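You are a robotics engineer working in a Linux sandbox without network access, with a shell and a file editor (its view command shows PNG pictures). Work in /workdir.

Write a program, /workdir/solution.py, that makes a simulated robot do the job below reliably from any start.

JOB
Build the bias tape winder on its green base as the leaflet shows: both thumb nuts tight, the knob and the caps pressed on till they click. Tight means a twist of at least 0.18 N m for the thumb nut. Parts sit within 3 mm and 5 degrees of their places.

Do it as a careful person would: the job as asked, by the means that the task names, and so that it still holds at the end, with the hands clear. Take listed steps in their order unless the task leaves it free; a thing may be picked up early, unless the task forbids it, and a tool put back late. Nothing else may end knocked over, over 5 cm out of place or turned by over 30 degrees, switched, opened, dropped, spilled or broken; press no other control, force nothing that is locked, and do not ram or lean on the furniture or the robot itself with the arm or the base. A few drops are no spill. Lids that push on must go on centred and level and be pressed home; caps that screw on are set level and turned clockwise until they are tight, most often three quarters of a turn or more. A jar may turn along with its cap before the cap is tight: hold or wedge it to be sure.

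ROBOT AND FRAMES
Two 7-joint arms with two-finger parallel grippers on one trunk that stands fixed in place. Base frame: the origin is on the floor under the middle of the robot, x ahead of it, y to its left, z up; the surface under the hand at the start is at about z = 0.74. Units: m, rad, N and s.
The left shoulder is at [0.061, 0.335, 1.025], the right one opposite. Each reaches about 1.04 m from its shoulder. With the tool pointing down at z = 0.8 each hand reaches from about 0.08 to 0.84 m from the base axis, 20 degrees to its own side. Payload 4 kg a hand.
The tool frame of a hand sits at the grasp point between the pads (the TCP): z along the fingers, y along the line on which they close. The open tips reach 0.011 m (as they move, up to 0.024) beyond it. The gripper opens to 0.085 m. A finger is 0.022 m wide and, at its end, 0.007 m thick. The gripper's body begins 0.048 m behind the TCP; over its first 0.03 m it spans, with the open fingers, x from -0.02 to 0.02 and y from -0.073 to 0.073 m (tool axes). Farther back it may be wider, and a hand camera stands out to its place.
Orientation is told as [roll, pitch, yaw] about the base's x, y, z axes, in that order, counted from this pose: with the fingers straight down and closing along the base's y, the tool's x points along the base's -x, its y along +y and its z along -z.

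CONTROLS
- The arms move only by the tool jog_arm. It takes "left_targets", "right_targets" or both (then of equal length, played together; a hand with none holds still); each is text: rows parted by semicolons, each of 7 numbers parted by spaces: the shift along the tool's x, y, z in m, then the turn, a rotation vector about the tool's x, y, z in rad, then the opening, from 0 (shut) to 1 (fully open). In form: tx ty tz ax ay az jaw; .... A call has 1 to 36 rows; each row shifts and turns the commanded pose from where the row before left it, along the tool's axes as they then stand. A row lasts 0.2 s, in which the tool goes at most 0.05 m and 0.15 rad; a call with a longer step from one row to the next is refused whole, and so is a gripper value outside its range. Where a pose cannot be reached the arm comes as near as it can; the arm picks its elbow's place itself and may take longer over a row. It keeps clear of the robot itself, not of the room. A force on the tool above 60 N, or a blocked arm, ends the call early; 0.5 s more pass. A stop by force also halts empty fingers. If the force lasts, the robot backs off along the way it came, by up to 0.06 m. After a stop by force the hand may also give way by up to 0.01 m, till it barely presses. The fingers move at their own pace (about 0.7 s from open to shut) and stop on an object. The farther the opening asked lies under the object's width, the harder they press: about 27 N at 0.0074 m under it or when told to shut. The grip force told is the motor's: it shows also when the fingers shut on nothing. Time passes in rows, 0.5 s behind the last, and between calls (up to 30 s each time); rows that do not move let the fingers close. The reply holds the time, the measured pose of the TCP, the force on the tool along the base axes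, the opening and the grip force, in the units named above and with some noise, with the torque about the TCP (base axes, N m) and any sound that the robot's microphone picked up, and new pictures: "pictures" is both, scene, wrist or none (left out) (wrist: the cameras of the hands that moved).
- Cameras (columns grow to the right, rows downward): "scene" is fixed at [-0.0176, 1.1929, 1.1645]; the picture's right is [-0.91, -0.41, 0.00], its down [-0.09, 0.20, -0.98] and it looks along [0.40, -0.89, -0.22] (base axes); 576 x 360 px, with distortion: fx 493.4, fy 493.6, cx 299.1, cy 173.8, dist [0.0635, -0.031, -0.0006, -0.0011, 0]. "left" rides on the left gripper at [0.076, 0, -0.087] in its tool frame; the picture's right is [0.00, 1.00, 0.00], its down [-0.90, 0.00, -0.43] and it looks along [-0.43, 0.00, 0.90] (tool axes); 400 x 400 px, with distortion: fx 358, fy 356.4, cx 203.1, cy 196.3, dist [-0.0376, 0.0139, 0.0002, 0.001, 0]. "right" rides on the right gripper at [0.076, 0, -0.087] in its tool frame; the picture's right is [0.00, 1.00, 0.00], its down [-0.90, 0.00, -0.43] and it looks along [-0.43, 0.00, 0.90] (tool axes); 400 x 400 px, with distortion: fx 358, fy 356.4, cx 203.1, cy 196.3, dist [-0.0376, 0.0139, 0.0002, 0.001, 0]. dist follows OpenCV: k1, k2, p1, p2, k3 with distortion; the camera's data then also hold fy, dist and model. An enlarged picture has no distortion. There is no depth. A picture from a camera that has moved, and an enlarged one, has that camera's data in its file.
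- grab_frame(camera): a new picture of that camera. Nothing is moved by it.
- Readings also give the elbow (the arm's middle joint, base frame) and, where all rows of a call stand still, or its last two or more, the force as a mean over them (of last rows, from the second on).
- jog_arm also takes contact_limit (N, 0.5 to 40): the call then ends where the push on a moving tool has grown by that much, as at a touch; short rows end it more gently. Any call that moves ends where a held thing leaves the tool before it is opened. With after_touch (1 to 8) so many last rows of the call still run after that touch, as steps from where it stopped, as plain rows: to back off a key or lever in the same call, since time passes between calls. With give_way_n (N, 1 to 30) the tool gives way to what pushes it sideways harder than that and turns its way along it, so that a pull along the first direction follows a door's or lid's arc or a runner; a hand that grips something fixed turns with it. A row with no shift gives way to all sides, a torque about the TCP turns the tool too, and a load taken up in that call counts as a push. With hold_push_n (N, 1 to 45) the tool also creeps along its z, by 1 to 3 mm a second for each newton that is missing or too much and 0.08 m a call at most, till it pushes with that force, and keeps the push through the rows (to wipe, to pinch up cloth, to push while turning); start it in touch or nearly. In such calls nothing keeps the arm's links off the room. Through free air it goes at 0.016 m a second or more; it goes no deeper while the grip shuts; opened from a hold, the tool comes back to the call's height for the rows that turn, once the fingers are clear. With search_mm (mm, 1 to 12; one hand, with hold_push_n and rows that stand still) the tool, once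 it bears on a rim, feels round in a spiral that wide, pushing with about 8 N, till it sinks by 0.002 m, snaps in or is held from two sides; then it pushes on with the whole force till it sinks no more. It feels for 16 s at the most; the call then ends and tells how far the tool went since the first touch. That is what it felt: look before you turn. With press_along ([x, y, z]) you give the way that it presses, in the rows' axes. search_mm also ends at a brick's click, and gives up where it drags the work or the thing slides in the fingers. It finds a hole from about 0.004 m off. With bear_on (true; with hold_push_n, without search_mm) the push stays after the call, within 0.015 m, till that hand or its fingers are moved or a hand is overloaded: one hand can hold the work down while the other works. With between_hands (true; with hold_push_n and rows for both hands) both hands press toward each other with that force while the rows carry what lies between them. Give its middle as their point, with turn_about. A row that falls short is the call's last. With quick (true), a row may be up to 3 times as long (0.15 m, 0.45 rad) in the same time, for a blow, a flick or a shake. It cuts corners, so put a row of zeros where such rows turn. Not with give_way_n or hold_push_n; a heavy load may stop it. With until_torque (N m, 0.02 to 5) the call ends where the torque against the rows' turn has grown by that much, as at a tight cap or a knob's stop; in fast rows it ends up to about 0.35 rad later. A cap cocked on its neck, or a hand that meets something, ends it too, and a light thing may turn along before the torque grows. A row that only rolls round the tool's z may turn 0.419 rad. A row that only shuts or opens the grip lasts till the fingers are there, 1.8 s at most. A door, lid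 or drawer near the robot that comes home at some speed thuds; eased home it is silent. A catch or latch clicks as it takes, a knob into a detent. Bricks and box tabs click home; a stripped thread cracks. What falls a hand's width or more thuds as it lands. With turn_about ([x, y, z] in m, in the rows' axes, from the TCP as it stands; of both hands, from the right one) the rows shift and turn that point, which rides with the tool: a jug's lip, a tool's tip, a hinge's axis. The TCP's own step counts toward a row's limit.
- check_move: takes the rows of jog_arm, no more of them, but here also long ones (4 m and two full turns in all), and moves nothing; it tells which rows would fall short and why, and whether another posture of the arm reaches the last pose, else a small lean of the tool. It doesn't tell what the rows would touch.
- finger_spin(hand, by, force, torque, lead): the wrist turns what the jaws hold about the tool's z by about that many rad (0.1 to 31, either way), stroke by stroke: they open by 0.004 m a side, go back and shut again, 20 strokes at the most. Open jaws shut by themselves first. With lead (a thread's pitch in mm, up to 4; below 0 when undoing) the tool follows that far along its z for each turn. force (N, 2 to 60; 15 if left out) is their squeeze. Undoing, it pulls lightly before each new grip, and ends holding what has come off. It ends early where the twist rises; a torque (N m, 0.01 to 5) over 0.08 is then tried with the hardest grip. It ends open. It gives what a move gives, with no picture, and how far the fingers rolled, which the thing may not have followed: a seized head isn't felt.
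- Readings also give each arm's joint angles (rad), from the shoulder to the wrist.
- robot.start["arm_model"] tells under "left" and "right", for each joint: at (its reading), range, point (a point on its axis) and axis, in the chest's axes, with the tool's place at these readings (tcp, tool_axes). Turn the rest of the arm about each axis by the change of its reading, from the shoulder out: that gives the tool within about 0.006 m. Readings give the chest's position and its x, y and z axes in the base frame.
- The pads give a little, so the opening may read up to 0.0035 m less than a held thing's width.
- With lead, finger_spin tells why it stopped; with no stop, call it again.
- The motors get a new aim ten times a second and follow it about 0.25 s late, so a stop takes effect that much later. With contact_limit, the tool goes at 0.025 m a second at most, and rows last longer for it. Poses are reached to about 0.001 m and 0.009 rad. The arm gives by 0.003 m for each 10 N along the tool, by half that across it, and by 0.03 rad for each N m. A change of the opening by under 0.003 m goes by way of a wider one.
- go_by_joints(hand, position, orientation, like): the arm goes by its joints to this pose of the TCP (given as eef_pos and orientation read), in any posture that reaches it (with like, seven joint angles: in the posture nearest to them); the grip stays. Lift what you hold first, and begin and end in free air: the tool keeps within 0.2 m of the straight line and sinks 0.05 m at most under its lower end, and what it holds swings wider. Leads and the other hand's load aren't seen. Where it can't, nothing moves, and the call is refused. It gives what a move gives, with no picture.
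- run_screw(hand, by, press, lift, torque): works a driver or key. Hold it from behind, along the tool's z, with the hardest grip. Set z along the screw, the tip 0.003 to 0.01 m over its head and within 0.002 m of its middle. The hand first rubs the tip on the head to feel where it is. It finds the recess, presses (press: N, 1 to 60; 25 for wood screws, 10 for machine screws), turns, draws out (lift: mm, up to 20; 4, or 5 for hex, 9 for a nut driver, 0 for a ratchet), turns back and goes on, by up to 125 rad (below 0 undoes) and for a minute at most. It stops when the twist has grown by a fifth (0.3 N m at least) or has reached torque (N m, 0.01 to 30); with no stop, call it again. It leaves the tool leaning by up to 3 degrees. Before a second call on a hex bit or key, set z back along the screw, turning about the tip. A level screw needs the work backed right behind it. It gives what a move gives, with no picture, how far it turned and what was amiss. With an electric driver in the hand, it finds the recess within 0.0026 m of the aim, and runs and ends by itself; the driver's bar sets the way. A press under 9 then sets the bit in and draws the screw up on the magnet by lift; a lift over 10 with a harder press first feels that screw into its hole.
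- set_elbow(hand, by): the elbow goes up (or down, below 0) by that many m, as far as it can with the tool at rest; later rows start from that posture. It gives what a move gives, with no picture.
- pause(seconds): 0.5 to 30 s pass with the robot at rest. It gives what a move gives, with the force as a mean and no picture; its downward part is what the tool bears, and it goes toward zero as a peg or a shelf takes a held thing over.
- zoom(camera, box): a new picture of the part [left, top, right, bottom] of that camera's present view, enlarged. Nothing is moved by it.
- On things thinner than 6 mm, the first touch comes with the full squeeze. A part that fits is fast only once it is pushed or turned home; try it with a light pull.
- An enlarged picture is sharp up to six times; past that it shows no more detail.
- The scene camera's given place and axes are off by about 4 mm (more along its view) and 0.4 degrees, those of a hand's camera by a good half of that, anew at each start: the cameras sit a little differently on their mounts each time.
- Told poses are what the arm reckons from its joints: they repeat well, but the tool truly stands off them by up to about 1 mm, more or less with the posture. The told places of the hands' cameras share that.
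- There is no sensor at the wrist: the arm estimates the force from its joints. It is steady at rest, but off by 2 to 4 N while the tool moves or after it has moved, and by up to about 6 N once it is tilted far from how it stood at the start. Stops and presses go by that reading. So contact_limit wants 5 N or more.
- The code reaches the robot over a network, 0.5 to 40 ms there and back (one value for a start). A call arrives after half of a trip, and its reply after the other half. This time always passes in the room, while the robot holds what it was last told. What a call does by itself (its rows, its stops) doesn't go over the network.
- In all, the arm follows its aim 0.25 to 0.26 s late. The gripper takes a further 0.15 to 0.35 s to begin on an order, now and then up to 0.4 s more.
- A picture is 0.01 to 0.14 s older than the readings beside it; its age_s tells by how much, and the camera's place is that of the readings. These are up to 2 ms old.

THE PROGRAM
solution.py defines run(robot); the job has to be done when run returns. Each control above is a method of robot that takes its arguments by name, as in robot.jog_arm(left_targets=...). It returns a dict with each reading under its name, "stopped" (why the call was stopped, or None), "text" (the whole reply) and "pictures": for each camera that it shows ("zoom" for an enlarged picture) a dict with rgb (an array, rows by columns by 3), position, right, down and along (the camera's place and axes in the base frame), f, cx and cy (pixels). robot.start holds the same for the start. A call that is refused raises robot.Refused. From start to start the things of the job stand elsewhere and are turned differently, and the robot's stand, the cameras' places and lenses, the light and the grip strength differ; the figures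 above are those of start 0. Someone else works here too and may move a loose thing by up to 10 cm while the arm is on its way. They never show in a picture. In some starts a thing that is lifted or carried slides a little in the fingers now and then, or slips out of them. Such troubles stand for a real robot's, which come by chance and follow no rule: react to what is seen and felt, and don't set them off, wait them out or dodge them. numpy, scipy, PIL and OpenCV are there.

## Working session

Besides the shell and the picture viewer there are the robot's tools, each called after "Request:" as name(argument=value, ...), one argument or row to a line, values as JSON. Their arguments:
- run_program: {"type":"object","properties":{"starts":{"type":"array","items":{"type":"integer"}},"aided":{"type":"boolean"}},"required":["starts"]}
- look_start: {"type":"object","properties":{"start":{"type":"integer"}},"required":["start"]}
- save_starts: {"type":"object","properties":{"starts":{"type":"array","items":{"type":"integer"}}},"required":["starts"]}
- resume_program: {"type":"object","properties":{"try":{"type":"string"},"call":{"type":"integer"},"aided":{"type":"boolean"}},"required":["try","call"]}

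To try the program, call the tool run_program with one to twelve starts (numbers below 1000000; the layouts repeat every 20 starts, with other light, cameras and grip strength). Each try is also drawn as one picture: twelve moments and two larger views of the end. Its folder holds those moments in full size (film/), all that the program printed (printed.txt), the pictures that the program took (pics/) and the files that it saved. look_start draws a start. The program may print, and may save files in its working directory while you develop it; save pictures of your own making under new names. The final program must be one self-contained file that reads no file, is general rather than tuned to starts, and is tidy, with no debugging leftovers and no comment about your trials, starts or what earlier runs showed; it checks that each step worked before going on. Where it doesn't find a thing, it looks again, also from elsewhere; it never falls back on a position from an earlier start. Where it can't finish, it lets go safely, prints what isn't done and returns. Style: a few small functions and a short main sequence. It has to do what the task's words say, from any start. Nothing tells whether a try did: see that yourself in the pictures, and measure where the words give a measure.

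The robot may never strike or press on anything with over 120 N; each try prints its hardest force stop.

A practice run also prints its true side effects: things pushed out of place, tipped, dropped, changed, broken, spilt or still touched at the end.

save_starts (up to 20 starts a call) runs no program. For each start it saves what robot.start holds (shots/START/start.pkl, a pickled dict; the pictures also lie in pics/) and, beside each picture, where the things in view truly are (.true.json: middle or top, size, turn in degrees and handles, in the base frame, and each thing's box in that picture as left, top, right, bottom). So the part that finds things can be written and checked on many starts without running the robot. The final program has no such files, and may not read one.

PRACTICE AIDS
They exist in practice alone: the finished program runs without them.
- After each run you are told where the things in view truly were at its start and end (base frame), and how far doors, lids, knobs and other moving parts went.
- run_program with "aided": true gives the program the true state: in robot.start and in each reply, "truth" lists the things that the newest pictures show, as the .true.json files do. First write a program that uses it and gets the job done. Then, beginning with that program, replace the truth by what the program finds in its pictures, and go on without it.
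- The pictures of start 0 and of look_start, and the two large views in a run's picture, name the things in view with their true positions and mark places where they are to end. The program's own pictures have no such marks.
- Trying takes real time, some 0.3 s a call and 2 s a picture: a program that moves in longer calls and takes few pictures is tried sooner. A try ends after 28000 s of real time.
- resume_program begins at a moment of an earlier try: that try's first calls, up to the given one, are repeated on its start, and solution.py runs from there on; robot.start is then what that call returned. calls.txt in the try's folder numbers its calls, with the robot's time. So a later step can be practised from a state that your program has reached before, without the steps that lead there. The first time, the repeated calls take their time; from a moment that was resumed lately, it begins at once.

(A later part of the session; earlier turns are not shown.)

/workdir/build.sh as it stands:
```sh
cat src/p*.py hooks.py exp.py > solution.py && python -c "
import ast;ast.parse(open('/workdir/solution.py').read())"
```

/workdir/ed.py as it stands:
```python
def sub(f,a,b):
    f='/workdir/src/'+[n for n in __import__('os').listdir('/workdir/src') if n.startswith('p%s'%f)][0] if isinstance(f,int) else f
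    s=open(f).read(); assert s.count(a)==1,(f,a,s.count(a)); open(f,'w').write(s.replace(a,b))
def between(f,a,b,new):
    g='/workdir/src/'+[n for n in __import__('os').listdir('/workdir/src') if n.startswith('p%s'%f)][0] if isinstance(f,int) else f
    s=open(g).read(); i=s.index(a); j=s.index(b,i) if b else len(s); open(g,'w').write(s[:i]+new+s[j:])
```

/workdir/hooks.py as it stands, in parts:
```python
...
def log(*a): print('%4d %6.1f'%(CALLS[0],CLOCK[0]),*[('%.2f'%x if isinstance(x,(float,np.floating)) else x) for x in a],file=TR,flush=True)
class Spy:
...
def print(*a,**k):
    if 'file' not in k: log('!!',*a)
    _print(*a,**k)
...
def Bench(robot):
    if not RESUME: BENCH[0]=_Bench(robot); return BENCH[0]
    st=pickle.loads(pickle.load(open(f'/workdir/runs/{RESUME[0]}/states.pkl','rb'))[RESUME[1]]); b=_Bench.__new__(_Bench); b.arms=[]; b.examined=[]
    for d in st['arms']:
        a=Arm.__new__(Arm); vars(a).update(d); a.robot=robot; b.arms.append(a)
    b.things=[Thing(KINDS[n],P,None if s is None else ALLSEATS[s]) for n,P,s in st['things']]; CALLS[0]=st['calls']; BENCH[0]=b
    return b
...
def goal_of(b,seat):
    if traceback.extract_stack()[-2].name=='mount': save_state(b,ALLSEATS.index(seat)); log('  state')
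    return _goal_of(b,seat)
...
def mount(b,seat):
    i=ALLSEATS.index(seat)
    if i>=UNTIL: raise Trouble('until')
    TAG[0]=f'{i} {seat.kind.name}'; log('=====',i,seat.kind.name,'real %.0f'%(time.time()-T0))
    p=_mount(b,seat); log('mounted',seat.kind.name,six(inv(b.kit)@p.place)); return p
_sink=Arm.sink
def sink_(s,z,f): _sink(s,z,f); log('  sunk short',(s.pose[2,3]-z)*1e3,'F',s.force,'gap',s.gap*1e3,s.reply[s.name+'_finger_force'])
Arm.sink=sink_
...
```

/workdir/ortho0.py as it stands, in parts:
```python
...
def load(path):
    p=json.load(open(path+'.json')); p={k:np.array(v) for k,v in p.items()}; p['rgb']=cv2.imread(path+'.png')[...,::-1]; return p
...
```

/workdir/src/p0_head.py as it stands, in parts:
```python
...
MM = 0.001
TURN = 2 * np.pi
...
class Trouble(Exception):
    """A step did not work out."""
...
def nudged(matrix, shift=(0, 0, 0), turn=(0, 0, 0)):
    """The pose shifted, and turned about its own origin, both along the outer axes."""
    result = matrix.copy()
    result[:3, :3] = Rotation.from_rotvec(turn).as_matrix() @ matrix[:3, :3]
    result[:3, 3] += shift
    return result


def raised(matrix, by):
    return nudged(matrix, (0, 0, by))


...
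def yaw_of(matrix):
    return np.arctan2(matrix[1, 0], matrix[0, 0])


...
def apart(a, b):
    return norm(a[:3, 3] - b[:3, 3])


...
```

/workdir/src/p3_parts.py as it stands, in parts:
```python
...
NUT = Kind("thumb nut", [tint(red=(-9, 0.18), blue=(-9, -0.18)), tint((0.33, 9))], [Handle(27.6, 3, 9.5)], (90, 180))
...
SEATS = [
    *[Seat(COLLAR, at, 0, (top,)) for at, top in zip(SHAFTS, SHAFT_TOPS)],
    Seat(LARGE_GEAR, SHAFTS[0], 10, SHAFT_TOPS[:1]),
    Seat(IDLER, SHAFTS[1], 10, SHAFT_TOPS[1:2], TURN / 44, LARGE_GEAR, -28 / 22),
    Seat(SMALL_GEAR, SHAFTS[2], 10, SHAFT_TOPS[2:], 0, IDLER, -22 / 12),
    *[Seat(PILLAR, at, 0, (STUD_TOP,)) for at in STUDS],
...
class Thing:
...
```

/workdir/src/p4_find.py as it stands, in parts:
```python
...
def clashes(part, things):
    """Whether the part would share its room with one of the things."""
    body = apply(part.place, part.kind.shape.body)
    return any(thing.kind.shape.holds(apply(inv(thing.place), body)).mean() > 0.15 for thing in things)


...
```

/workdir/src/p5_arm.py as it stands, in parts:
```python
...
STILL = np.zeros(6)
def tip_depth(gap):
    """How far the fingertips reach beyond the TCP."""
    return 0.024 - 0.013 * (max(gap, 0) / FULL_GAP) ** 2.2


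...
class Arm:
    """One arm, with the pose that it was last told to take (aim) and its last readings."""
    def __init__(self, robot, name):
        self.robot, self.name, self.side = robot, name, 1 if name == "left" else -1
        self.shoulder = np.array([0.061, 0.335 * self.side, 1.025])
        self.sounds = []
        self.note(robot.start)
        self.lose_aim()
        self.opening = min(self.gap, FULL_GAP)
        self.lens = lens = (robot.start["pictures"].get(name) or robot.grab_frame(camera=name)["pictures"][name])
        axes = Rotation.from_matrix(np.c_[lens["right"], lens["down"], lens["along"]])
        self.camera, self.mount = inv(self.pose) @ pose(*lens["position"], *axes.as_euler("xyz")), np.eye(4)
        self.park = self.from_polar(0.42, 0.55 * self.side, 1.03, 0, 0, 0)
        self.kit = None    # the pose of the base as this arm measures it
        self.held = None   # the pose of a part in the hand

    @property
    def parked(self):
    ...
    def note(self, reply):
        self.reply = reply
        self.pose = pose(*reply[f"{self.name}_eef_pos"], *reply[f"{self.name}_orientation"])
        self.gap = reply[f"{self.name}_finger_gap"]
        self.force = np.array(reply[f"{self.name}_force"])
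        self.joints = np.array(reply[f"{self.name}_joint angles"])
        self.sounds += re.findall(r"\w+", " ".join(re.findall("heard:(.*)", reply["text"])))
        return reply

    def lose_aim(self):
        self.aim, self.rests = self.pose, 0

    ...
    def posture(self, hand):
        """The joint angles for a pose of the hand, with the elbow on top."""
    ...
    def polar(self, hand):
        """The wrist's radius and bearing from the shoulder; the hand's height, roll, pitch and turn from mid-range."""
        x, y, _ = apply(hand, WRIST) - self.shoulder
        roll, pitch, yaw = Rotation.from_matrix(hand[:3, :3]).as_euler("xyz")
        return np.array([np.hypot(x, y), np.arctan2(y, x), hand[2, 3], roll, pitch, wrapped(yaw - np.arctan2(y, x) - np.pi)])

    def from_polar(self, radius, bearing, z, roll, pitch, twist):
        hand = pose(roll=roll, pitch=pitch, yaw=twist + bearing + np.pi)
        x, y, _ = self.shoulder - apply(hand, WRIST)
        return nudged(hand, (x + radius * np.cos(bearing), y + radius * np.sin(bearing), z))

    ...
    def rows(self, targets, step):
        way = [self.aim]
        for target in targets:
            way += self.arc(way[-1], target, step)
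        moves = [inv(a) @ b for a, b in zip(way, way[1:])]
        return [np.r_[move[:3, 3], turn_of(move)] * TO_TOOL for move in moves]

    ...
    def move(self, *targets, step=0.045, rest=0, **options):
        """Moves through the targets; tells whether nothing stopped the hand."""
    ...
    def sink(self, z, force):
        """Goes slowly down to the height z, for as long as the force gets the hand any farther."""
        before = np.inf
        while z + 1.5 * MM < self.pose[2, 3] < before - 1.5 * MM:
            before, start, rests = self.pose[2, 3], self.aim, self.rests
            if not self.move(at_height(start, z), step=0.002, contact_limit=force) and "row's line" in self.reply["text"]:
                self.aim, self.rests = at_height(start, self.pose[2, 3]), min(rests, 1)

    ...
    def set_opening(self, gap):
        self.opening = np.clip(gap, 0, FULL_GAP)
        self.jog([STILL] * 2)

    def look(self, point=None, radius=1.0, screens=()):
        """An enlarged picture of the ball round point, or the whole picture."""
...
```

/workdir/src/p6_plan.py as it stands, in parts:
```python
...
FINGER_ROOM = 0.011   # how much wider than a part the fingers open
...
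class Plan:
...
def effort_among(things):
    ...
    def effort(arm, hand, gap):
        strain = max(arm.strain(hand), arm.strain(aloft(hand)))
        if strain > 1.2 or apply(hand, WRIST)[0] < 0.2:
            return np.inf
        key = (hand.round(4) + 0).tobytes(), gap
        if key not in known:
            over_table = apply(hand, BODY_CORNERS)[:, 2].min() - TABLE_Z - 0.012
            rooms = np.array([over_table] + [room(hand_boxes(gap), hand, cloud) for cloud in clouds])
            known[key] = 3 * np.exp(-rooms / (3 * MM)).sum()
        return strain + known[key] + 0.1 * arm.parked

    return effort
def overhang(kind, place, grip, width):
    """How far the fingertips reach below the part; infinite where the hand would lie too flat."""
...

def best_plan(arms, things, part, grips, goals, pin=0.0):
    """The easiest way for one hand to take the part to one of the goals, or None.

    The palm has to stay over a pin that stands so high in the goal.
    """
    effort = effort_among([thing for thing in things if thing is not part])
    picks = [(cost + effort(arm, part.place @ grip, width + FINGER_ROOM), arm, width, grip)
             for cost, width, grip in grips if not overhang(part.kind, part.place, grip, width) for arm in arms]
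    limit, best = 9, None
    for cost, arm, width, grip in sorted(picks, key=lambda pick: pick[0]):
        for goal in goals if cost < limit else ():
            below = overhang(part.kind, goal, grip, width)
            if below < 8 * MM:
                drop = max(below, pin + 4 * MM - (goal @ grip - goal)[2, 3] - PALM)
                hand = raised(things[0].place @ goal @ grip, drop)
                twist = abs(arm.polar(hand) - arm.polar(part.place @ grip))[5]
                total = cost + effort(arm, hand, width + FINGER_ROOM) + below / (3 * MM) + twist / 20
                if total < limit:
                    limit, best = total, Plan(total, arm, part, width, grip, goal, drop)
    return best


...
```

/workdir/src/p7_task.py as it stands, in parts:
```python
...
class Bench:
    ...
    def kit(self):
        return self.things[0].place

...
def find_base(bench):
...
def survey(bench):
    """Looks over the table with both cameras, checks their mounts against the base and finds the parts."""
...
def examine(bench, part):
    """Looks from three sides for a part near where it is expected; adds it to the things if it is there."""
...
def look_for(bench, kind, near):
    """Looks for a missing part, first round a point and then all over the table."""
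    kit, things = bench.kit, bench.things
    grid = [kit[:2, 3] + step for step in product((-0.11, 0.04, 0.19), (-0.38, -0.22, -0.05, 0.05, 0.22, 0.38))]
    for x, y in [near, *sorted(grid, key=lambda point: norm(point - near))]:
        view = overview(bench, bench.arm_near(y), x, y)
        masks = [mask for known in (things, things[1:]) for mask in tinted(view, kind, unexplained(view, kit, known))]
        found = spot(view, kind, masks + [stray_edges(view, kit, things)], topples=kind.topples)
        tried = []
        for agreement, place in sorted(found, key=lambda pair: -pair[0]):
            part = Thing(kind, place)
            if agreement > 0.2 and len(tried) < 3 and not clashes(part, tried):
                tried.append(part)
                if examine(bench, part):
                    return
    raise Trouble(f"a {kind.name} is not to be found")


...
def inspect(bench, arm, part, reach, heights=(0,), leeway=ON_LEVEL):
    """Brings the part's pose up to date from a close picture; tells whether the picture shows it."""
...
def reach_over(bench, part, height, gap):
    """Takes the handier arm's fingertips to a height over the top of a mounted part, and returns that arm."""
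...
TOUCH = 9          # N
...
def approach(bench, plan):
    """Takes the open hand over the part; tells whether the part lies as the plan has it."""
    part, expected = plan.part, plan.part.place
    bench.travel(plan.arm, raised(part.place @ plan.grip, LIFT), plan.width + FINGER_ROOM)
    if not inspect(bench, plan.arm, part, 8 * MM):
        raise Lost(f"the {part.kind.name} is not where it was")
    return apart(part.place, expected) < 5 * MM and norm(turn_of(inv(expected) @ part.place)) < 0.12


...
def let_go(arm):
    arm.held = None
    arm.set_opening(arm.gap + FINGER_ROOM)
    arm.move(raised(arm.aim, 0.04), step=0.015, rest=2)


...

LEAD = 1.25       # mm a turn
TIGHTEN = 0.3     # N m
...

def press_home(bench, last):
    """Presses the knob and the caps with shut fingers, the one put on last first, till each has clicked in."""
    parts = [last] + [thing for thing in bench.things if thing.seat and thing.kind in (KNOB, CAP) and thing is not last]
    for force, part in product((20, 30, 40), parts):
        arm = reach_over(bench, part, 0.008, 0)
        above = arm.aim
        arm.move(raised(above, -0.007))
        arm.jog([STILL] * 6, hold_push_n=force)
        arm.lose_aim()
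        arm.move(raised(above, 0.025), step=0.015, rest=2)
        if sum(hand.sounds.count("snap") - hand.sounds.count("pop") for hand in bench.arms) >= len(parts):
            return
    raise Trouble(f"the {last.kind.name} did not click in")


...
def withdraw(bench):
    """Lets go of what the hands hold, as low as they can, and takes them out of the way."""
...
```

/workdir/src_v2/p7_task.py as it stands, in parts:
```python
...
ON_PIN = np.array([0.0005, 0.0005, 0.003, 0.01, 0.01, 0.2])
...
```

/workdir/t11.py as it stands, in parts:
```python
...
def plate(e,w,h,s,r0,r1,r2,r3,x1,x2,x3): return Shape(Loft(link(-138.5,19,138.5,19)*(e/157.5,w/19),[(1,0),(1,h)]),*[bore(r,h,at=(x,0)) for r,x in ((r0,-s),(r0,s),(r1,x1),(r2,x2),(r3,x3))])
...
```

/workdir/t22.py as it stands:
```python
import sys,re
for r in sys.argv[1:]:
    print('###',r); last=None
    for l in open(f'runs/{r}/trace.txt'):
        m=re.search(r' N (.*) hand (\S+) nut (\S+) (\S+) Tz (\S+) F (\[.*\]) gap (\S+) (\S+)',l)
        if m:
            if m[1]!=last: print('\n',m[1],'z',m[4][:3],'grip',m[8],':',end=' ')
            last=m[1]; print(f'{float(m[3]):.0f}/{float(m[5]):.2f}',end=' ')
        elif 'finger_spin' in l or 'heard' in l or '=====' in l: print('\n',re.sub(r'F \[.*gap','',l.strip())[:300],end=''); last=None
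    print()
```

```bash
cd /workdir && cat ed.py && python - <<'E'
from ed import *
sub(5,'''        self.force = np.array(reply[f"{self.name}_force"])
''','''        self.grip_force = reply[f"{self.name}_finger_force"]
''')
s=open('src/p7_task.py').read()
a=s.index('LEAD = 1.25'); b=s.index('def press_home')
s=s[:a]+'''NUT_WIDTH = NUT.handles[0].width * MM
STROKE = 4.4                          # rad
DESCENT = 1.25 * MM * STROKE / TURN   # of a nut in one stroke
FIRM = 21                             # N: such a grip slips on a nut once it is tight, and spares the thread
TIGHT = 0.2                           # N m


def grip_firmly(arm):
    """Shuts the fingers on the nut till the grip is firm or as hard as it gets, and returns that opening."""
    for squeeze in (5 * MM, 8.5 * MM, 12 * MM, NUT_WIDTH):
        arm.set_opening(NUT_WIDTH - squeeze)
        if arm.grip_force > FIRM:
            break
    return arm.opening


def run_down(arm, nut, seat):
    """Turns the nut down its stud, stroke by stroke, and gives it a stroke more than it needs to get there."""
    way = max(0, (nut.place - seat)[2, 3])
    hand = nudged(arm.aim, (seat - arm.aim)[:3, 3] + (0, 0, way + 5 * MM + tip_depth(NUT_WIDTH)))
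    hand = arm.from_polar(*arm.polar(hand)[:5], STROKE / 2)
    arm.move(raised(hand, 0.02), rest=2)
    arm.sink(hand[2, 3], TOUCH)
    firm = grip_firmly(arm)
    for descent in np.clip(np.arange(way, -1.5 * DESCENT, -DESCENT), 0, DESCENT):
        for arm.opening, shift, turn in ((firm, descent, STROKE), (NUT_WIDTH + 8 * MM, 0, -STROKE)):
            if not arm.jog([STILL] + [np.array([0, 0, shift, 0, 0, turn]) / 11] * 11):
                return


def feels_tight(arm):
    """Tries the nut with a hard grip; tells whether the twist rose far enough."""
    text = arm.note(arm.robot.finger_spin(hand=arm.name, by=1, force=30, torque=TIGHT))["text"]
    arm.lose_aim()
    return "torque asked for" in text or any(float(twist) >= TIGHT for twist in re.findall(r"about ([\\d.]+) N m", text))


def tighten(bench, nut):
    """Turns the nut till it feels tight and is seen to lie on the plate."""
    for _ in range(5):
        arm = reach_over(bench, nut, 0.015, NUT_WIDTH + FINGER_ROOM)
        seat = arm.kit @ goal_of(bench, nut.seat)
        run_down(arm, nut, seat)
        tight = feels_tight(arm)
        let_go(arm)
        nut.place = seat
        if inspect(bench, arm, nut, 1 * MM, np.arange(10) * MM, ON_PIN) and tight and apart(nut.place, seat) < 2.5 * MM:
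            return
    raise Trouble("a thumb nut does not get tight")


'''+s[b:]
open('src/p7_task.py','w').write(s)
h=open('hooks.py').read().replace("'F',s.force,","'F',s.reply[s.name+'_force'],")
open('hooks.py','w').write(h)
E
grep -n "\.force\b" src/*; cat > exp.py <<'E'
def run(robot):
    robot=Spy(robot)
    try:
        bench=Bench(robot); find_base(bench); survey(bench)
        for seat in SEATS[6:9]: mount(bench,seat)
        for k,seat in enumerate(SEATS[9:11]):
            nut=mount(bench,seat); W=NUT.handles[0].width*MM
            arm=reach_over(bench,nut,0.015,W+FINGER_ROOM); S=arm.kit@goal_of(bench,nut.seat)
            def st(tag):
                t=min([t for t in TRUTH[0] if 'nut' in t['name']],key=lambda t:norm(t['centre']-S[:3,3]))
                log('  N',tag,'hand %.0f'%np.degrees(yaw_of(arm.pose)),'nut',t['yaw'],t['centre'][2]*1e3,'Tz',arm.reply[arm.name+'_elbow'][2],'F',[0],'gap',arm.gap*1e3,arm.reply[arm.name+'_finger_force'])
            if k: arm.note(robot.set_elbow(hand=arm.name,by=0.3)); st('elbow'); log(arm.joints, arm.posture(arm.pose))
            def jog(rows,**o):
                r=Arm.jog(arm,rows,**o)
                if len(rows)==12 and rows[-1][5]>0.3: st('stroke')
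                return r
            arm.jog=jog; run_down(arm,nut,S); del arm.jog
            for i in range(3):
                for kw in (dict(force=30,torque=0.2),dict(force=25)):
                    arm.note(robot.finger_spin(hand=arm.name,by=1,**kw)); arm.lose_aim(); st('spun')
            let_go(arm); nut.place=S; inspect(bench, arm, nut, 1 * MM, np.arange(10) * MM, ON_PIN); log('heard seat',(nut.place-S)[:3,3]*1e3,arm.joints)
    except Exception: log(traceback.format_exc()); print(traceback.format_exc()[-600:])
E
sh build.sh
```

```text
def sub(f,a,b):
    f='/workdir/src/'+[n for n in __import__('os').listdir('/workdir/src') if n.startswith('p%s'%f)][0] if isinstance(f,int) else f
    s=open(f).read(); assert s.count(a)==1,(f,a,s.count(a)); open(f,'w').write(s.replace(a,b))
def between(f,a,b,new):
    g='/workdir/src/'+[n for n in __import__('os').listdir('/workdir/src') if n.startswith('p%s'%f)][0] if isinstance(f,int) else f
    s=open(g).read(); i=s.index(a); j=s.index(b,i) if b else len(s); open(g,'w').write(s[:i]+new+s[j:])
```

Request:
run_program(
  starts=[2,9,8,1],
  aided=true,
)

```text
start 2: the program ran to its end; ended at 661 s after 204 calls; force stops 0; side effects: none; picture: runs/017_start2/film.png
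truly, at the start (base frame, m): thrust collar middle [0.4, 0.09, 0.745], turned 52.0 degrees; thrust collar middle [0.478, 0.33, 0.745], turned -95.0 degrees; thrust collar middle [0.406, 0.453, 0.745], turned -145.0 degrees; large gear middle [0.613, 0.286, 0.762], turned -160.0 degrees; idler gear middle [0.827, 0.445, 0.751], turned 113.0 degrees; small gear middle [0.449, 0.396, 0.762], turned 11.0 degrees; bridge pillar middle [0.598, 0.43, 0.756], turned 59.0 degrees; bridge pillar middle [0.581, 0.366, 0.756], turned 87.0 degrees; bridge plate middle [0.709, 0.121, 0.744], turned -91.0 degrees; crank arm middle [0.403, 0.249, 0.756], turned 1.0 degrees; lower reel flange middle [0.401, -0.273, 0.748], turned -121.0 degrees; reel core middle [0.539, -0.326, 0.752], turned -95.0 degrees; upper reel flange middle [0.727, -0.193, 0.748], turned -1.0 degrees; guide roller middle [0.632, -0.3, 0.756], turned 52.0 degrees; thumb nut middle [0.447, -0.037, 0.748], turned 83.0 degrees; thumb nut middle [0.521, -0.18, 0.748], turned -165.0 degrees
truly, at the end (base frame, m): thrust collar middle [0.4, 0.09, 0.745], turned 52.0 degrees; thrust collar middle [0.478, 0.33, 0.745], turned -95.0 degrees; thrust collar middle [0.406, 0.453, 0.745], turned -145.0 degrees; large gear middle [0.538, 0.295, 0.762], turned -157.0 degrees; idler gear middle [0.827, 0.445, 0.751], turned 113.0 degrees; small gear middle [0.449, 0.396, 0.762], turned 11.0 degrees; bridge pillar middle [0.567, 0.208, 0.77], turned 26.0 degrees; bridge pillar middle [0.567, -0.077, 0.77], turned 45.0 degrees; bridge plate middle [0.567, 0.065, 0.791], turned -90.0 degrees; crank arm middle [0.403, 0.249, 0.756], turned 1.0 degrees; lower reel flange middle [0.401, -0.273, 0.748], turned -121.0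 degrees; reel core middle [0.539, -0.326, 0.752], turned -95.0 degrees; upper reel flange middle [0.727, -0.193, 0.748], turned -1.0 degrees; guide roller middle [0.632, -0.3, 0.756], turned 52.0 degrees; thumb nut middle [0.567, 0.208, 0.803], turned 106.0 degrees; thumb nut middle [0.567, -0.077, 0.803], turned -175.0 degrees

start 9: the program ran to its end; ended at 676 s after 202 calls; force stops 0; side effects: none; picture: runs/017_start9/film.png
truly, at the start (base frame, m): thrust collar middle [0.713, 0.406, 0.745], turned 82.0 degrees; thrust collar middle [0.561, 0.369, 0.745], turned 136.0 degrees; thrust collar middle [0.467, 0.39, 0.745], turned 155.0 degrees; large gear middle [0.441, 0.278, 0.762], turned -77.0 degrees; idler gear middle [0.58, 0.275, 0.751], turned 54.0 degrees; small gear middle [0.395, 0.402, 0.762], turned 138.0 degrees; bridge pillar middle [0.312, 0.101, 0.756], turned 3.0 degrees; bridge pillar middle [0.467, 0.438, 0.756], turned 16.0 degrees; bridge plate middle [0.653, 0.013, 0.744], turned -99.0 degrees; crank arm middle [0.371, 0.011, 0.756], turned 115.0 degrees; lower reel flange middle [0.488, -0.227, 0.748], turned -102.0 degrees; reel core middle [0.468, -0.347, 0.752], turned -14.0 degrees; upper reel flange middle [0.672, -0.361, 0.748], turned 33.0 degrees; guide roller middle [0.702, -0.247, 0.756], turned -63.0 degrees; thumb nut middle [0.337, 0.291, 0.748], turned -28.0 degrees; thumb nut middle [0.359, 0.124, 0.748], turned -92.0 degrees
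truly, at the end (base frame, m): thrust collar middle [0.713, 0.406, 0.745], turned 82.0 degrees; thrust collar middle [0.561, 0.369, 0.745], turned 136.0 degrees; thrust collar middle [0.467, 0.39, 0.745], turned 155.0 degrees; large gear middle [0.441, 0.278, 0.762], turned -77.0 degrees; idler gear middle [0.58, 0.275, 0.751], turned 54.0 degrees; small gear middle [0.395, 0.402, 0.762], turned 138.0 degrees; bridge pillar middle [0.467, 0.158, 0.77], turned 29.0 degrees; bridge pillar middle [0.467, -0.127, 0.77], turned 4.0 degrees; bridge plate middle [0.467, 0.016, 0.791], turned -90.0 degrees; crank arm middle [0.371, 0.011, 0.756], turned 115.0 degrees; lower reel flange middle [0.488, -0.227, 0.748], turned -102.0 degrees; reel core middle [0.468, -0.347, 0.752], turned -14.0 degrees; upper reel flange middle [0.672, -0.361, 0.748], turned 33.0 degrees; guide roller middle [0.702, -0.247, 0.756], turned -63.0 degrees; thumb nut middle [0.467, -0.127, 0.803], turned -38.0 degrees; thumb nut middle [0.467, 0.158, 0.803], turned -134.0 degrees

start 8: the program ran to its end; ended at 703 s after 197 calls; force stops 0; side effects: none; picture: runs/017_start8/film.png
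truly, at the start (base frame, m): thrust collar middle [0.74, 0.428, 0.745], turned 149.0 degrees; thrust collar middle [0.489, 0.366, 0.745], turned 44.0 degrees; thrust collar middle [0.728, 0.089, 0.745], turned -4.0 degrees; large gear middle [0.483, 0.282, 0.762], turned 85.0 degrees; idler gear middle [0.833, 0.305, 0.751], turned 47.0 degrees; small gear middle [0.579, 0.31, 0.762], turned -53.0 degrees; bridge pillar middle [0.537, 0.443, 0.756], turned 178.0 degrees; bridge pillar middle [0.679, 0.267, 0.756], turned -50.0 degrees; bridge plate middle [0.667, 0.002, 0.744], turned -94.0 degrees; crank arm middle [0.432, -0.051, 0.756], turned -149.0 degrees; lower reel flange middle [0.493, -0.362, 0.748], turned 13.0 degrees; reel core middle [0.815, -0.355, 0.752], turned -63.0 degrees; upper reel flange middle [0.76, -0.164, 0.748], turned 92.0 degrees; guide roller middle [0.69, -0.251, 0.756], turned 39.0 degrees; thumb nut middle [0.648, 0.388, 0.748], turned 160.0 degrees; thumb nut middle [0.432, 0.12, 0.748], turned 63.0 degrees
truly, at the end (base frame, m): thrust collar middle [0.74, 0.428, 0.745], turned 149.0 degrees; thrust collar middle [0.489, 0.366, 0.745], turned 44.0 degrees; thrust collar middle [0.728, 0.089, 0.745], turned -4.0 degrees; large gear middle [0.483, 0.282, 0.762], turned 85.0 degrees; idler gear middle [0.833, 0.305, 0.751], turned 47.0 degrees; small gear middle [0.579, 0.31, 0.762], turned -53.0 degrees; bridge pillar middle [0.567, -0.127, 0.77], turned 174.0 degrees; bridge pillar middle [0.567, 0.158, 0.77], turned -63.0 degrees; bridge plate middle [0.567, 0.016, 0.791], turned -90.0 degrees; crank arm middle [0.432, -0.051, 0.756], turned -149.0 degrees; lower reel flange middle [0.493, -0.362, 0.748], turned 13.0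 degrees; reel core middle [0.815, -0.355, 0.752], turned -63.0 degrees; upper reel flange middle [0.76, -0.164, 0.748], turned 92.0 degrees; guide roller middle [0.69, -0.251, 0.756], turned 39.0 degrees; thumb nut middle [0.567, 0.158, 0.803], turned 112.0 degrees; thumb nut middle [0.567, -0.127, 0.803], turned 1.0 degrees

start 1: the program ran to its end; ended at 824 s after 240 calls; force stops 0; side effects: none; picture: runs/017_start1/film.png
truly, at the start (base frame, m): thrust collar middle [0.571, 0.299, 0.745], turned 136.0 degrees; thrust collar middle [0.532, 0.356, 0.745], turned -104.0 degrees; thrust collar middle [0.511, 0.309, 0.745], turned -58.0 degrees; large gear middle [0.414, 0.181, 0.762], turned 73.0 degrees; idler gear middle [0.564, 0.182, 0.751], turned -3.0 degrees; small gear middle [0.311, 0.221, 0.762], turned 8.0 degrees; bridge pillar middle [0.398, 0.31, 0.756], turned -42.0 degrees; bridge pillar middle [0.647, 0.132, 0.756], turned 133.0 degrees; bridge plate middle [0.605, -0.059, 0.744], turned -90.0 degrees; crank arm middle [0.347, -0.076, 0.756], turned 157.0 degrees; lower reel flange middle [0.375, -0.28, 0.748], turned 24.0 degrees; reel core middle [0.535, -0.349, 0.752], turned -11.0 degrees; upper reel flange middle [0.643, -0.42, 0.748], turned 153.0 degrees; guide roller middle [0.584, -0.325, 0.756], turned -178.0 degrees; thumb nut middle [0.325, 0.03, 0.748], turned -131.0 degrees; thumb nut middle [0.543, 0.101, 0.748], turned -77.0 degrees
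truly, at the end (base frame, m): thrust collar middle [0.571, 0.299, 0.745], turned 136.0 degrees; thrust collar middle [0.532, 0.356, 0.745], turned -104.0 degrees; thrust collar middle [0.511, 0.309, 0.745], turned -58.0 degrees; large gear middle [0.414, 0.181, 0.762], turned 73.0 degrees; idler gear middle [0.564, 0.182, 0.751], turned -3.0 degrees; small gear middle [0.311, 0.221, 0.762], turned 8.0 degrees; bridge pillar middle [0.467, -0.177, 0.77], turned -97.0 degrees; bridge pillar middle [0.467, 0.108, 0.77], turned 128.0 degrees; bridge plate middle [0.467, -0.035, 0.791], turned -90.0 degrees; crank arm middle [0.347, -0.076, 0.756], turned 157.0 degrees; lower reel flange middle [0.375, -0.28, 0.748], turned 24.0 degrees; reel core middle [0.535, -0.349, 0.752], turned -11.0 degrees; upper reel flange middle [0.643, -0.42, 0.748], turned 153.0 degrees; guide roller middle [0.584, -0.325, 0.756], turned -178.0 degrees; thumb nut middle [0.467, 0.108, 0.803], turned -94.0 degrees; thumb nut middle [0.467, -0.177, 0.803], turned -101.0 degrees
a part has slipped out of the left hand; looking for it
```

```bash
cd /workdir && python t22.py 017_start2 017_start9 017_start8 017_start1 | sed -e "s/.*finger_spin {'hand': '\(.\)[a-z]*', 'by': 1,/\1/" -e 's/} z.*fingers rolled//' -e 's/| stopped: the twist at the wrist rose to the torque asked for/ASKED/' -e 's/| stopped: it turns too hard, or the strokes slip, at//' -e 's/spun z \(...\) grip [0-9.]* :/@\1/' | tr '\n' '~' | sed 's/~ @/ @/g' | tr '~' '\n'; grep -A1 "N elbow" runs/017_start*/trace.txt | grep -v " N " 
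```

```text
### 017_start2

 46   77.5 ===== 6 bridge pillar real 159
 62  139.3 ===== 7 bridge pillar real 226
 77  170.2 ===== 8 bridge plate real 270
 93  199.3 ===== 9 thumb nut real 313
 stroke z 810 grip 19.20 : -123/1.25 -6/1.25 105/1.24 -152/1.25 -36/1.23 75/1.23 178/1.23 -66/1.24 111/1.25 107/1.25 107/1.25 
l 'force': 30, 'torque': 0.2: 0.349 | strokes: 2 ASKED @803 107/1.27 
l 'force': 25: 0.681 | strokes: 2  about 0.33 N m @803 106/1.28 
l 'force': 30, 'torque': 0.2: 0.017 | strokes: 2 ASKED @803 106/1.28 
l 'force': 25: 0.995 | strokes: 2 @803 106/1.32 
l 'force': 30, 'torque': 0.2: 0.035 | strokes: 2 ASKED @803 106/1.32 
l 'force': 25: 0.209 | strokes: 2  about 0.43 N m @803 106/1.33 
 147  422.1 heard seat [0.65 0.63 2.04] [ 0.49  0.7   0.42  1.52 -0.32  0.99 -0.29]
 147  422.1 ===== 10 thumb nut real 608
 elbow z 810 grip 0.00 : -153/1.32 
 stroke z 810 grip 20.10 : -46/1.22 65/1.24 176/1.22 -77/1.25 35/1.24 147/1.24 -107/1.24 5/1.24 -173/1.23 -173/1.23 -173/1.25 
r 'force': 30, 'torque': 0.2: 0.192 | strokes: 2 ASKED @803 -174/1.22 
r 'force': 25: 0.716 | strokes: 3  about 0.37 N m @803 -174/1.23 
r 'force': 30, 'torque': 0.2: 0.995 | strokes: 1 @803 -174/1.28 
r 'force': 25: 0.995 | strokes: 3 @803 -175/1.30 
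r 'force': 30, 'torque': 0.2: 0.017 | strokes: 2 ASKED @803 -175/1.30 
r 'force': 25: 0.995 | strokes: 2 @803 -175/1.31 
 204  660.8 heard seat [0.75 0.14 1.  ] [ 0.44  0.77 -0.04  1.32  0.03  1.04 -0.62]
### 017_start9

 46   80.9 ===== 6 bridge pillar real 177
 59  135.8 ===== 7 bridge pillar real 232
 76  175.8 ===== 8 bridge plate real 279
 93  207.2 ===== 9 thumb nut real 323
 stroke z 810 grip 21.10 : 3/1.26 107/1.29 -135/1.26 -16/1.27 93/1.26 -163/1.28 -45/1.27 68/1.27 -128/1.26 -128/1.29 -133/1.28 -133/1.28 
l 'force': 30, 'torque': 0.2: 0.192 | strokes: 2 ASKED @803 -133/1.30 
l 'force': 25: 0.995 | strokes: 3 @803 -134/1.33 
l 'force': 30, 'torque': 0.2: 0.035 | strokes: 2 ASKED @803 -134/1.34 
l 'force': 25: 0.017 | strokes: 2  about 0.25 N m @803 -134/1.34 
l 'force': 30, 'torque': 0.2: 0.0 | strokes: 2 ASKED @803 -134/1.34 
l 'force': 25: 0.995 | strokes: 3 @803 -134/1.36 
 149  448.5 heard seat [0.06 0.12 0.31] [ 0.78  0.57  0.55  1.82 -0.38  0.85 -0.57]
 149  448.5 ===== 10 thumb nut real 647
 elbow z 810 grip 0.00 : -16/1.29 
 stroke z 810 grip 21.10 : 91/1.20 -160/1.20 -50/1.20 55/1.21 170/1.19 -79/1.20 26/1.22 140/1.20 -36/1.20 -37/1.20 -37/1.21 
l 'force': 30, 'torque': 0.2: 0.192 | strokes: 2 ASKED @803 -37/1.23 
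l 'force': 25: 0.995 | strokes: 1 @803 -38/1.27 
l 'force': 30, 'torque': 0.2: 0.017 | strokes: 2 ASKED @803 -37/1.27 
l 'force': 25: 0.768 | strokes: 3  about 0.42 N m @803 -38/1.27 
l 'force': 30, 'torque': 0.2: 0.367 | strokes: 2 ASKED @803 -38/1.28 
l 'force': 25: 0.035 | strokes: 2  about 0.35 N m @803 -38/1.28 
 202  675.7 heard seat [ 0.67 -0.6   2.5 ] [ 0.97  0.88  0.27  1.11 -0.23  1.18 -0.25]
### 017_start8

 46   82.7 ===== 6 bridge pillar real 177
 62  144.9 ===== 7 bridge pillar real 238
 76  179.0 ===== 8 bridge plate real 282
 92  208.2 ===== 9 thumb nut real 324
 stroke z 810 grip 23.50 : -110/1.23 -5/1.23 109/1.23 -142/1.25 -37/1.25 78/1.25 -173/1.23 -69/1.23 120/1.25 119/1.25 118/1.25 
l 'force': 30, 'torque': 0.2: 0.035 | strokes: 2 ASKED @803 119/1.25 
l 'force': 25: 0.244 | strokes: 3  about 0.48 N m @803 113/1.26 
l 'force': 30, 'torque': 0.2: 0.0 | strokes: 2 ASKED @803 113/1.27 
l 'force': 25: 0.995 | strokes: 3 @803 112/1.30 
l 'force': 30, 'torque': 0.2: 0.0 | strokes: 2 ASKED @803 112/1.30 
l 'force': 25: 0.14 | strokes: 3  about 0.58 N m @803 112/1.30 
 143  453.8 heard seat [0.07 0.54 1.86] [ 0.7   0.78  0.67  1.47 -0.52  1.07 -0.95]
 143  453.8 ===== 10 thumb nut real 652
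 elbow z 810 grip 0.20 : 30/1.34 
 stroke z 810 grip 24.20 : 138/1.24 -117/1.23 -8/1.25 99/1.23 -150/1.25 -41/1.23 64/1.24 175/1.25 7/1.25 6/1.25 5/1.25 
r 'force': 30, 'torque': 0.2: 0.035 | strokes: 2 ASKED @803 11/1.25 
r 'force': 25: 0.14 | strokes: 3  about 0.59 N m @803 3/1.26 
r 'force': 30, 'torque': 0.2: 0.0 | strokes: 2 ASKED @803 2/1.26 
r 'force': 25: 0.14 | strokes: 3  about 0.61 N m @803 2/1.27 
r 'force': 30, 'torque': 0.2: 0.017 | strokes: 2 ASKED @803 1/1.27 
r 'force': 25: 0.454 | strokes: 3  about 0.68 N m @803 1/1.28 
 197  703.3 heard seat [0.05 0.59 1.78] [-0.02  0.87 -0.78  1.38  0.63  1.14  0.93]
### 017_start1

 46   78.2 ===== 6 bridge pillar real 171
 62  140.6 ===== 7 bridge pillar real 239
 77  173.2 ===== 8 bridge plate real 281
 93  202.3 ===== 9 thumb nut real 325
 stroke z 810 grip 26.00 : 77/1.25 -171/1.27 -63/1.26 44/1.27 157/1.26 -95/1.26 12/1.28 121/1.26 -53/1.28 -53/1.27 -67/1.27 -93/1.25 
l 'force': 30, 'torque': 0.2: 0.0 | strokes: 2 ASKED @803 -93/1.28 
l 'force': 25: 0.995 | strokes: 3 @803 -94/1.32 
l 'force': 30, 'torque': 0.2: 0.017 | strokes: 2 ASKED @803 -93/1.32 
l 'force': 25: 0.995 | strokes: 3 @803 -94/1.34 
l 'force': 30, 'torque': 0.2: 0.332 | strokes: 2 ASKED @803 -94/1.34 
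l 'force': 25: 0.995 | strokes: 3 @803 -94/1.36 
 183  551.2 heard seat [-0.03  0.93  0.95] [ 0.65  0.57  0.22  1.74 -0.15  0.84 -0.08]
 183  551.2 ===== 10 thumb nut real 794
 elbow z 810 grip 0.10 : -75/1.26 
 stroke z 810 grip 26.60 : 33/1.19 139/1.20 -112/1.19 -6/1.19 106/1.20 -146/1.19 -40/1.19 69/1.20 -98/1.19 -98/1.19 -99/1.19 -100/1.19 -100/1.19 
l 'force': 30, 'torque': 0.2: 0.035 | strokes: 2 ASKED @803 -100/1.20 
l 'force': 25: 0.995 | strokes: 3 @803 -101/1.22 
l 'force': 30, 'torque': 0.2: 0.035 | strokes: 2 ASKED @803 -101/1.22 
l 'force': 25: 0.785 | strokes: 3  about 0.49 N m @803 -101/1.23 
l 'force': 30, 'torque': 0.2: 0.017 | strokes: 2 ASKED @803 -101/1.23 
l 'force': 25: 0.454 | strokes: 3  about 0.36 N m @803 -101/1.23 
 240  824.1 heard seat [-0.04  0.67  0.57] [ 1.07  1.    0.47  0.89 -0.41  1.32 -0.21]
runs/017_start1/trace.txt- 201  582.0 [ 0.99  0.99  0.25  0.89 -0.22  1.29 -0.78] [ 0.9   0.99  0.    0.86 -0.    1.29 -0.89]
--
runs/017_start2/trace.txt- 167  455.3 [ 0.39  0.79 -0.13  1.32  0.11  1.04 -0.54] [ 0.47  0.78  0.    1.32  0.    1.04 -0.48]
--
runs/017_start8/trace.txt- 163  490.9 [ 0.36  0.74 -0.03  1.41  0.03  0.99 -0.4 ] [ 0.39  0.74  0.    1.41  0.    0.99 -0.39]
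--
runs/017_start9/trace.txt- 167  482.1 [ 1.02  0.9   0.39  1.12 -0.32  1.19 -0.91] [ 0.85  0.89  0.    1.09  0.    1.17 -1.11]
```

```bash
cd /workdir && grep -h DROP runs/014_start*/trace.txt | cut -c18- | sort | grep -E "large|idler|flange|plate|crank" | awk '{$1=$1};1' | sed -e 's/kit \[[^]]*\]//' | column -c 200
```

```text
bash: column: command not found
```

```bash
cd /workdir && grep -h DROP runs/014_start*/trace.txt | cut -c18- | sort | grep -E "large|idler|flange|plate|crank" | awk '{$1=$1};1' | sed -e 's/kit \[[^]]*\]//' -e 's/mode /m/' -e 's/\.00//' | paste - - - 
```

```text
bridge plate m0 h 131  went 4 z 12 tilt 4	bridge plate m0 h 49  went 6 z 13 tilt 5	bridge plate m0 h 55  went 45 z 4 tilt 0
bridge plate m0 h 59  went 14 z 4 tilt 0	bridge plate m0 h 75  went 13 z 14 tilt 6	bridge plate m1 h 48  went 3 z 4 tilt 0
bridge plate m2 h 130  went 36 z 20 tilt 174	bridge plate m2 h 130  went 30 z 20 tilt 8	crank arm m0 h 75  went 32 z 25 tilt 16
crank arm m0 h 95  went 100 z 16 tilt 0	crank arm m1 h 47  went 37 z 14 tilt 90	crank arm m1 h 48  went 31 z 16 tilt 0
crank arm m1 h 62  went 46 z 14 tilt 90	crank arm m2 h 95  went 17 z 30 tilt 0	crank arm m2 h 98  GONE
idler gear m0 h 31  went 19 z 11 tilt 0	idler gear m0 h 39  went 24 z 29 tilt 11	idler gear m1 h 47  went 4 z 16 tilt 8
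idler gear m1 h 47  went 2 z 11 tilt 0	idler gear m1 h 48  went 16 z 11 tilt 0	idler gear m1 h 50  went 7 z 11 tilt 0
idler gear m2 h 96  went 10 z 29 tilt 13	idler gear m2 h 99  went 13 z 19 tilt 13	large gear m0 h 49  went 4 z 30 tilt 9
large gear m0 h 99  went 180 z 21 tilt 137	large gear m1 h 48  went 24 z 22 tilt 0	large gear m1 h 65  went 5 z 22 tilt 0
large gear m1 h 67  went 29 z 31 tilt 11	large gear m1 h 67  went 6 z 22 tilt 0	large gear m2 h 95  went 68 z 36 tilt 135
large gear m2 h 95  went 60 z 36 tilt 0	lower reel flange m0 h 88  went 21 z 16 tilt 10	lower reel flange m1 h 47  went 4 z 8 tilt 0
lower reel flange m1 h 48  went 16 z 8 tilt 0	lower reel flange m2 h 107  GONE	lower reel flange m2 h 107  went 159 z 8 tilt 0
lower reel flange m2 h 127  went 47 z 24 tilt 21	lower reel flange m2 h 127  went 38 z 47 tilt 127	lower reel flange m2 h 131  went 23 z 22 tilt 0
upper reel flange m0 h 31  went 17 z 8 tilt 0	upper reel flange m0 h 50  went 31 z 8 tilt 0	upper reel flange m1 h 48  went 14 z 8 tilt 0
upper reel flange m1 h 48  went 23 z 8 tilt 0	upper reel flange m2 h 109  GONE	upper reel flange m2 h 127  went 44 z 24 tilt 18
upper reel flange m2 h 130  went 46 z 28 tilt 16	upper reel flange m2 h 68  went 25 z 18 tilt 6	
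```

```bash
cd /workdir && sed -n '/^NUT_WIDTH/,/^def press_home/p' src/p7_task.py | head -20 && ls runs | tail -5
```

```text
NUT_WIDTH = NUT.handles[0].width * MM
STROKE = 4.4                          # rad
DESCENT = 1.25 * MM * STROKE / TURN   # of a nut in one stroke
FIRM = 21                             # N: such a grip slips on a nut once it is tight, and spares the thread
TIGHT = 0.2                           # N m


def grip_firmly(arm):
    """Shuts the fingers on the nut till the grip is firm or as hard as it gets, and returns that opening."""
    for squeeze in (5 * MM, 8.5 * MM, 12 * MM, NUT_WIDTH):
        arm.set_opening(NUT_WIDTH - squeeze)
        if arm.grip_force > FIRM:
            break
    return arm.opening


def run_down(arm, nut, seat):
    """Turns the nut down its stud, stroke by stroke, and gives it a stroke more than it needs to get there."""
    way = max(0, (nut.place - seat)[2, 3])
    hand = nudged(arm.aim, (seat - arm.aim)[:3, 3] + (0, 0, way + 5 * MM + tip_depth(NUT_WIDTH)))
016_start8
017_start1
017_start2
017_start8
017_start9
```

```bash
cd /workdir && python - <<'E'
from ed import *
between(7,'NUT_WIDTH = NUT','def press_home','''NUT_WIDTH = NUT.handles[0].width * MM
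THREAD = 7.8 * MM            # how far a nut goes down its stud
LEAD = 1.25 * MM / TURN      # and how far with each rad
ROLL, STROKE = 0.4, 11       # rad in a row, rows in a stroke
FIRM = 21                    # N: such a grip slips on a nut only once it is tight, and spares the thread
TIGHT = 0.2                  # N m


def grip_firmly(arm):
    """Shuts the fingers on the nut till the grip is firm or as hard as it gets, and returns that opening."""
    for squeeze in (5 * MM, 8.5 * MM, 12 * MM, NUT_WIDTH):
        arm.set_opening(NUT_WIDTH - squeeze)
        if arm.grip_force > FIRM:
            break
    return arm.opening


def stroke(arm, firm, rows, lead):
    """Turns the nut clockwise, and the wrist back with open fingers; tells whether nothing stopped the hand."""
    for arm.opening, row in ((firm, (0, 0, lead * ROLL, 0, 0, ROLL)), (NUT_WIDTH + 8 * MM, (0, 0, 0, 0, 0, -ROLL))):
        if not arm.jog([STILL] + [row] * rows):
            return False
    return True


def feels_tight(arm):
    """Tries the nut with a hard grip; tells whether the twist rose far enough."""
    text = arm.note(arm.robot.finger_spin(hand=arm.name, by=0.6, force=30, torque=TIGHT))["text"]
    arm.lose_aim()
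    return "torque asked for" in text or any(float(twist) >= TIGHT for twist in re.findall(r"about ([\\d.]+) N m", text))


def screw_down(arm, nut, seat):
    """Turns the nut down its stud; tells whether it feels tight. Feeling can ease it, so a short stroke comes last."""
    way = np.clip((nut.place - seat)[2, 3] + 1.5 * MM, MM, THREAD)
    hand = nudged(arm.aim, (seat - arm.aim)[:3, 3] + (0, 0, way + 5 * MM + tip_depth(NUT_WIDTH)))
    hand = arm.from_polar(*arm.polar(hand)[:5], STROKE * ROLL / 2)
    arm.move(raised(hand, 0.02), rest=2)
    arm.sink(hand[2, 3], TOUCH)
    firm = grip_firmly(arm)
    return (all(stroke(arm, firm, STROKE, LEAD) for _ in np.arange(0, way, STROKE * ROLL * LEAD))
            and any(feels_tight(arm) for _ in range(3)) and stroke(arm, firm, 5, 0))


def tighten(bench, nut):
    """Turns the nut till it feels tight and is seen to lie on the plate."""
    for _ in range(5):
        arm = reach_over(bench, nut, 0.015, NUT_WIDTH + FINGER_ROOM)
        seat = arm.kit @ goal_of(bench, nut.seat)
        tight = screw_down(arm, nut, seat)
        let_go(arm)
        nut.place = seat
        if inspect(bench, arm, nut, 1 * MM, np.arange(10) * MM, ON_PIN) and tight and apart(nut.place, seat) < 4 * MM:
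            return
    raise Trouble("a thumb nut does not get tight")


''')
E
grep -n "examined" src/*
```

```text
src/p7_task.py:12:        self.examined = []  # the parts that have been looked for closely, each where it was expected
src/p7_task.py:96:    if sum(other.kind is part.kind and norm(other.middle - part.middle) < 0.015 for other in bench.examined) > 1:
src/p7_task.py:98:    bench.examined.append(part)
```

```bash
cd /workdir && python - <<'E'
from ed import *
sub(7,'''        self.examined = []  # the parts that have been looked for closely, each where it was expected
''','')
sub(7,'''    if sum(other.kind is part.kind and norm(other.middle - part.middle) < 0.015 for other in bench.examined) > 1:
        return False
    bench.examined.append(part)
''','')
sub(7,'''    kit, things = bench.kit, bench.things
    grid''','''    kit, things, examined = bench.kit, bench.things, []
    grid''')
sub(7,'''        tried = []
        for agreement, place in sorted(found, key=lambda pair: -pair[0]):
            part = Thing(kind, place)
            if agreement > 0.2 and len(tried) < 3 and not clashes(part, tried):
                tried.append(part)
                if examine(bench, part):
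                    return
''','''        likely = []
        for agreement, place in sorted(found, key=lambda pair: -pair[0]):
            part = Thing(kind, place)
            looks = sum(norm(other.middle - part.middle) < 0.015 for other in examined)
            if agreement > 0.2 and looks < 2 and not clashes(part, likely):
                likely.append(part)
        if any(examine(bench, part) for part in likely[:3]):
            return
        examined += likely[:3]
''')
sub(5,'''        self.held = None   # the pose of a part in the hand
''','''        self.held = None   # the pose of a part in the hand
        self.tried = []    # the poses in which the hand has gone for a part
''')
sub(6,'''        return strain + known[key] + 0.1 * arm.parked
''','''        return strain + known[key] + 0.1 * arm.parked
''')
sub(6,'''def best_plan(arms''','''def repeats(arm, hand):
    """How often the hand has gone for a part in much this pose: a part that is still there wants another grip."""
    return sum(apart(hand, other) < 0.015 and abs(hand[:3, 1] @ other[:3, 1]) > 0.8 for other in arm.tried)


def best_plan(arms''')
sub(6,'''    picks = [(cost + effort(arm, part.place @ grip, width + FINGER_ROOM), arm, width, grip)
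             for cost, width, grip in grips if not overhang(part.kind, part.place, grip, width) for arm in arms]
''','''    picks = [(cost + effort(arm, part.place @ grip, width + FINGER_ROOM) + repeats(arm, part.place @ grip), arm, width, grip)
             for cost, width, grip in grips if not overhang(part.kind, part.place, grip, width) for arm in arms]
''')
sub(7,'''    part, expected = plan.part, plan.part.place
''','''    part, expected = plan.part, plan.part.place
    plan.arm.tried.append(part.place @ plan.grip)
''')
E
cat > t23.py <<'E'
import pickle,sys,glob
for r in sorted(glob.glob('runs/%s_start*'%sys.argv[1])):
    L=pickle.load(open(r+'/log.pkl','rb')); last={}
    for l in L:
        for t in l['truth'] or []: last[t['name']]=t
    print(r[5:],' '.join('%s:%d/%d'%(n.split()[-1][:4] if 'gear' not in n and 'flange' not in n else n[:4],t['tilt'],round(t['centre'][2]*1e3)) for n,t in last.items() if any(k in n for k in('gear','flange','crank','core','cap','roller','plate','nut'))))
E
python t23.py 015
```

```text
015_start0 larg:0/787 idle:0/775 smal:0/786 plat:0/791 arm:2/813 lowe:0/805 core:0/813 uppe:0/834 roll:0/810 nut:0/803
015_start1 larg:0/787 idle:0/775 smal:0/786 plat:0/791 arm:2/813 lowe:0/805 core:0/813 uppe:0/834 roll:0/810 nut:0/803
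015_start10 larg:0/787 idle:0/775 smal:0/786 plat:0/791 arm:2/813 lowe:0/805 core:0/813 uppe:0/834 roll:0/810 nut:0/803
015_start11 larg:0/787 idle:0/775 smal:0/786 plat:0/791 arm:2/813 lowe:0/805 core:0/813 uppe:0/834 roll:0/810 nut:0/803
015_start13 larg:0/787 idle:0/775 smal:0/786 plat:0/791 arm:2/813 lowe:0/805 core:0/813 uppe:0/834 roll:0/810 nut:0/803
015_start2 larg:0/786 idle:0/775 smal:0/786 plat:0/791 arm:0/756 lowe:0/748 core:0/752 uppe:0/748 roll:0/756 nut:0/748
015_start4 larg:0/787 idle:0/775 smal:0/786 plat:0/791 arm:2/813 lowe:0/805 core:0/813 uppe:0/834 roll:0/810 nut:0/803
015_start5 larg:0/787 idle:0/775 smal:0/786 plat:0/791 arm:2/813 lowe:0/805 core:0/813 uppe:0/834 roll:0/810 nut:0/803
015_start6 larg:0/787 idle:0/775 smal:0/786 plat:0/791 arm:2/813 lowe:0/805 core:0/813 uppe:0/834 roll:0/810 nut:0/803
015_start7 larg:0/787 idle:0/775 smal:0/786 plat:0/791 arm:2/813 lowe:0/805 core:0/813 uppe:0/834 roll:0/810 nut:0/803
015_start8 larg:0/787 idle:0/775 smal:0/786 plat:0/791 arm:2/813 lowe:0/805 core:0/813 uppe:0/834 roll:0/810 nut:0/803
015_start9 larg:0/787 idle:0/775 smal:0/786 plat:0/791 arm:2/813 lowe:0/805 core:0/813 uppe:0/834 roll:0/810 nut:0/803
```

```bash
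cd /workdir && sed -i 's/; b.examined=\[\]//' hooks.py && cat > exp.py <<'E'
def AFTER(bench):
    for nut in [t for t in bench.things if t.kind is NUT and t.seat]:
        arm=reach_over(bench,nut,0.015,NUT_WIDTH+FINGER_ROOM); S=arm.kit@goal_of(bench,nut.seat); arm.look(nut.middle,0.02)
        ang=lambda:min([t for t in TRUTH[0] if 'nut' in t['name']],key=lambda t:norm(t['centre']-S[:3,3]))['yaw']
        hand=nudged(arm.aim,(S-arm.aim)[:3,3]+(0,0,6*MM+tip_depth(NUT_WIDTH))); arm.move(raised(hand,0.02),rest=2); arm.sink(hand[2,3],TOUCH)
        out=[ang()]
        for sq in (4,7.5,27):
            arm.set_opening(NUT_WIDTH-sq*MM); arm.jog([np.array((0,0,0,0,0,0.02))]*12); out.append((arm.grip_force,ang()))
            arm.set_opening(NUT_WIDTH+8*MM); arm.jog([np.array((0,0,0,0,0,-0.24))])
        log('NUTTEST',out); let_go(arm)
    withdraw(bench)
E
sh build.sh
```

```text
(no output)
```

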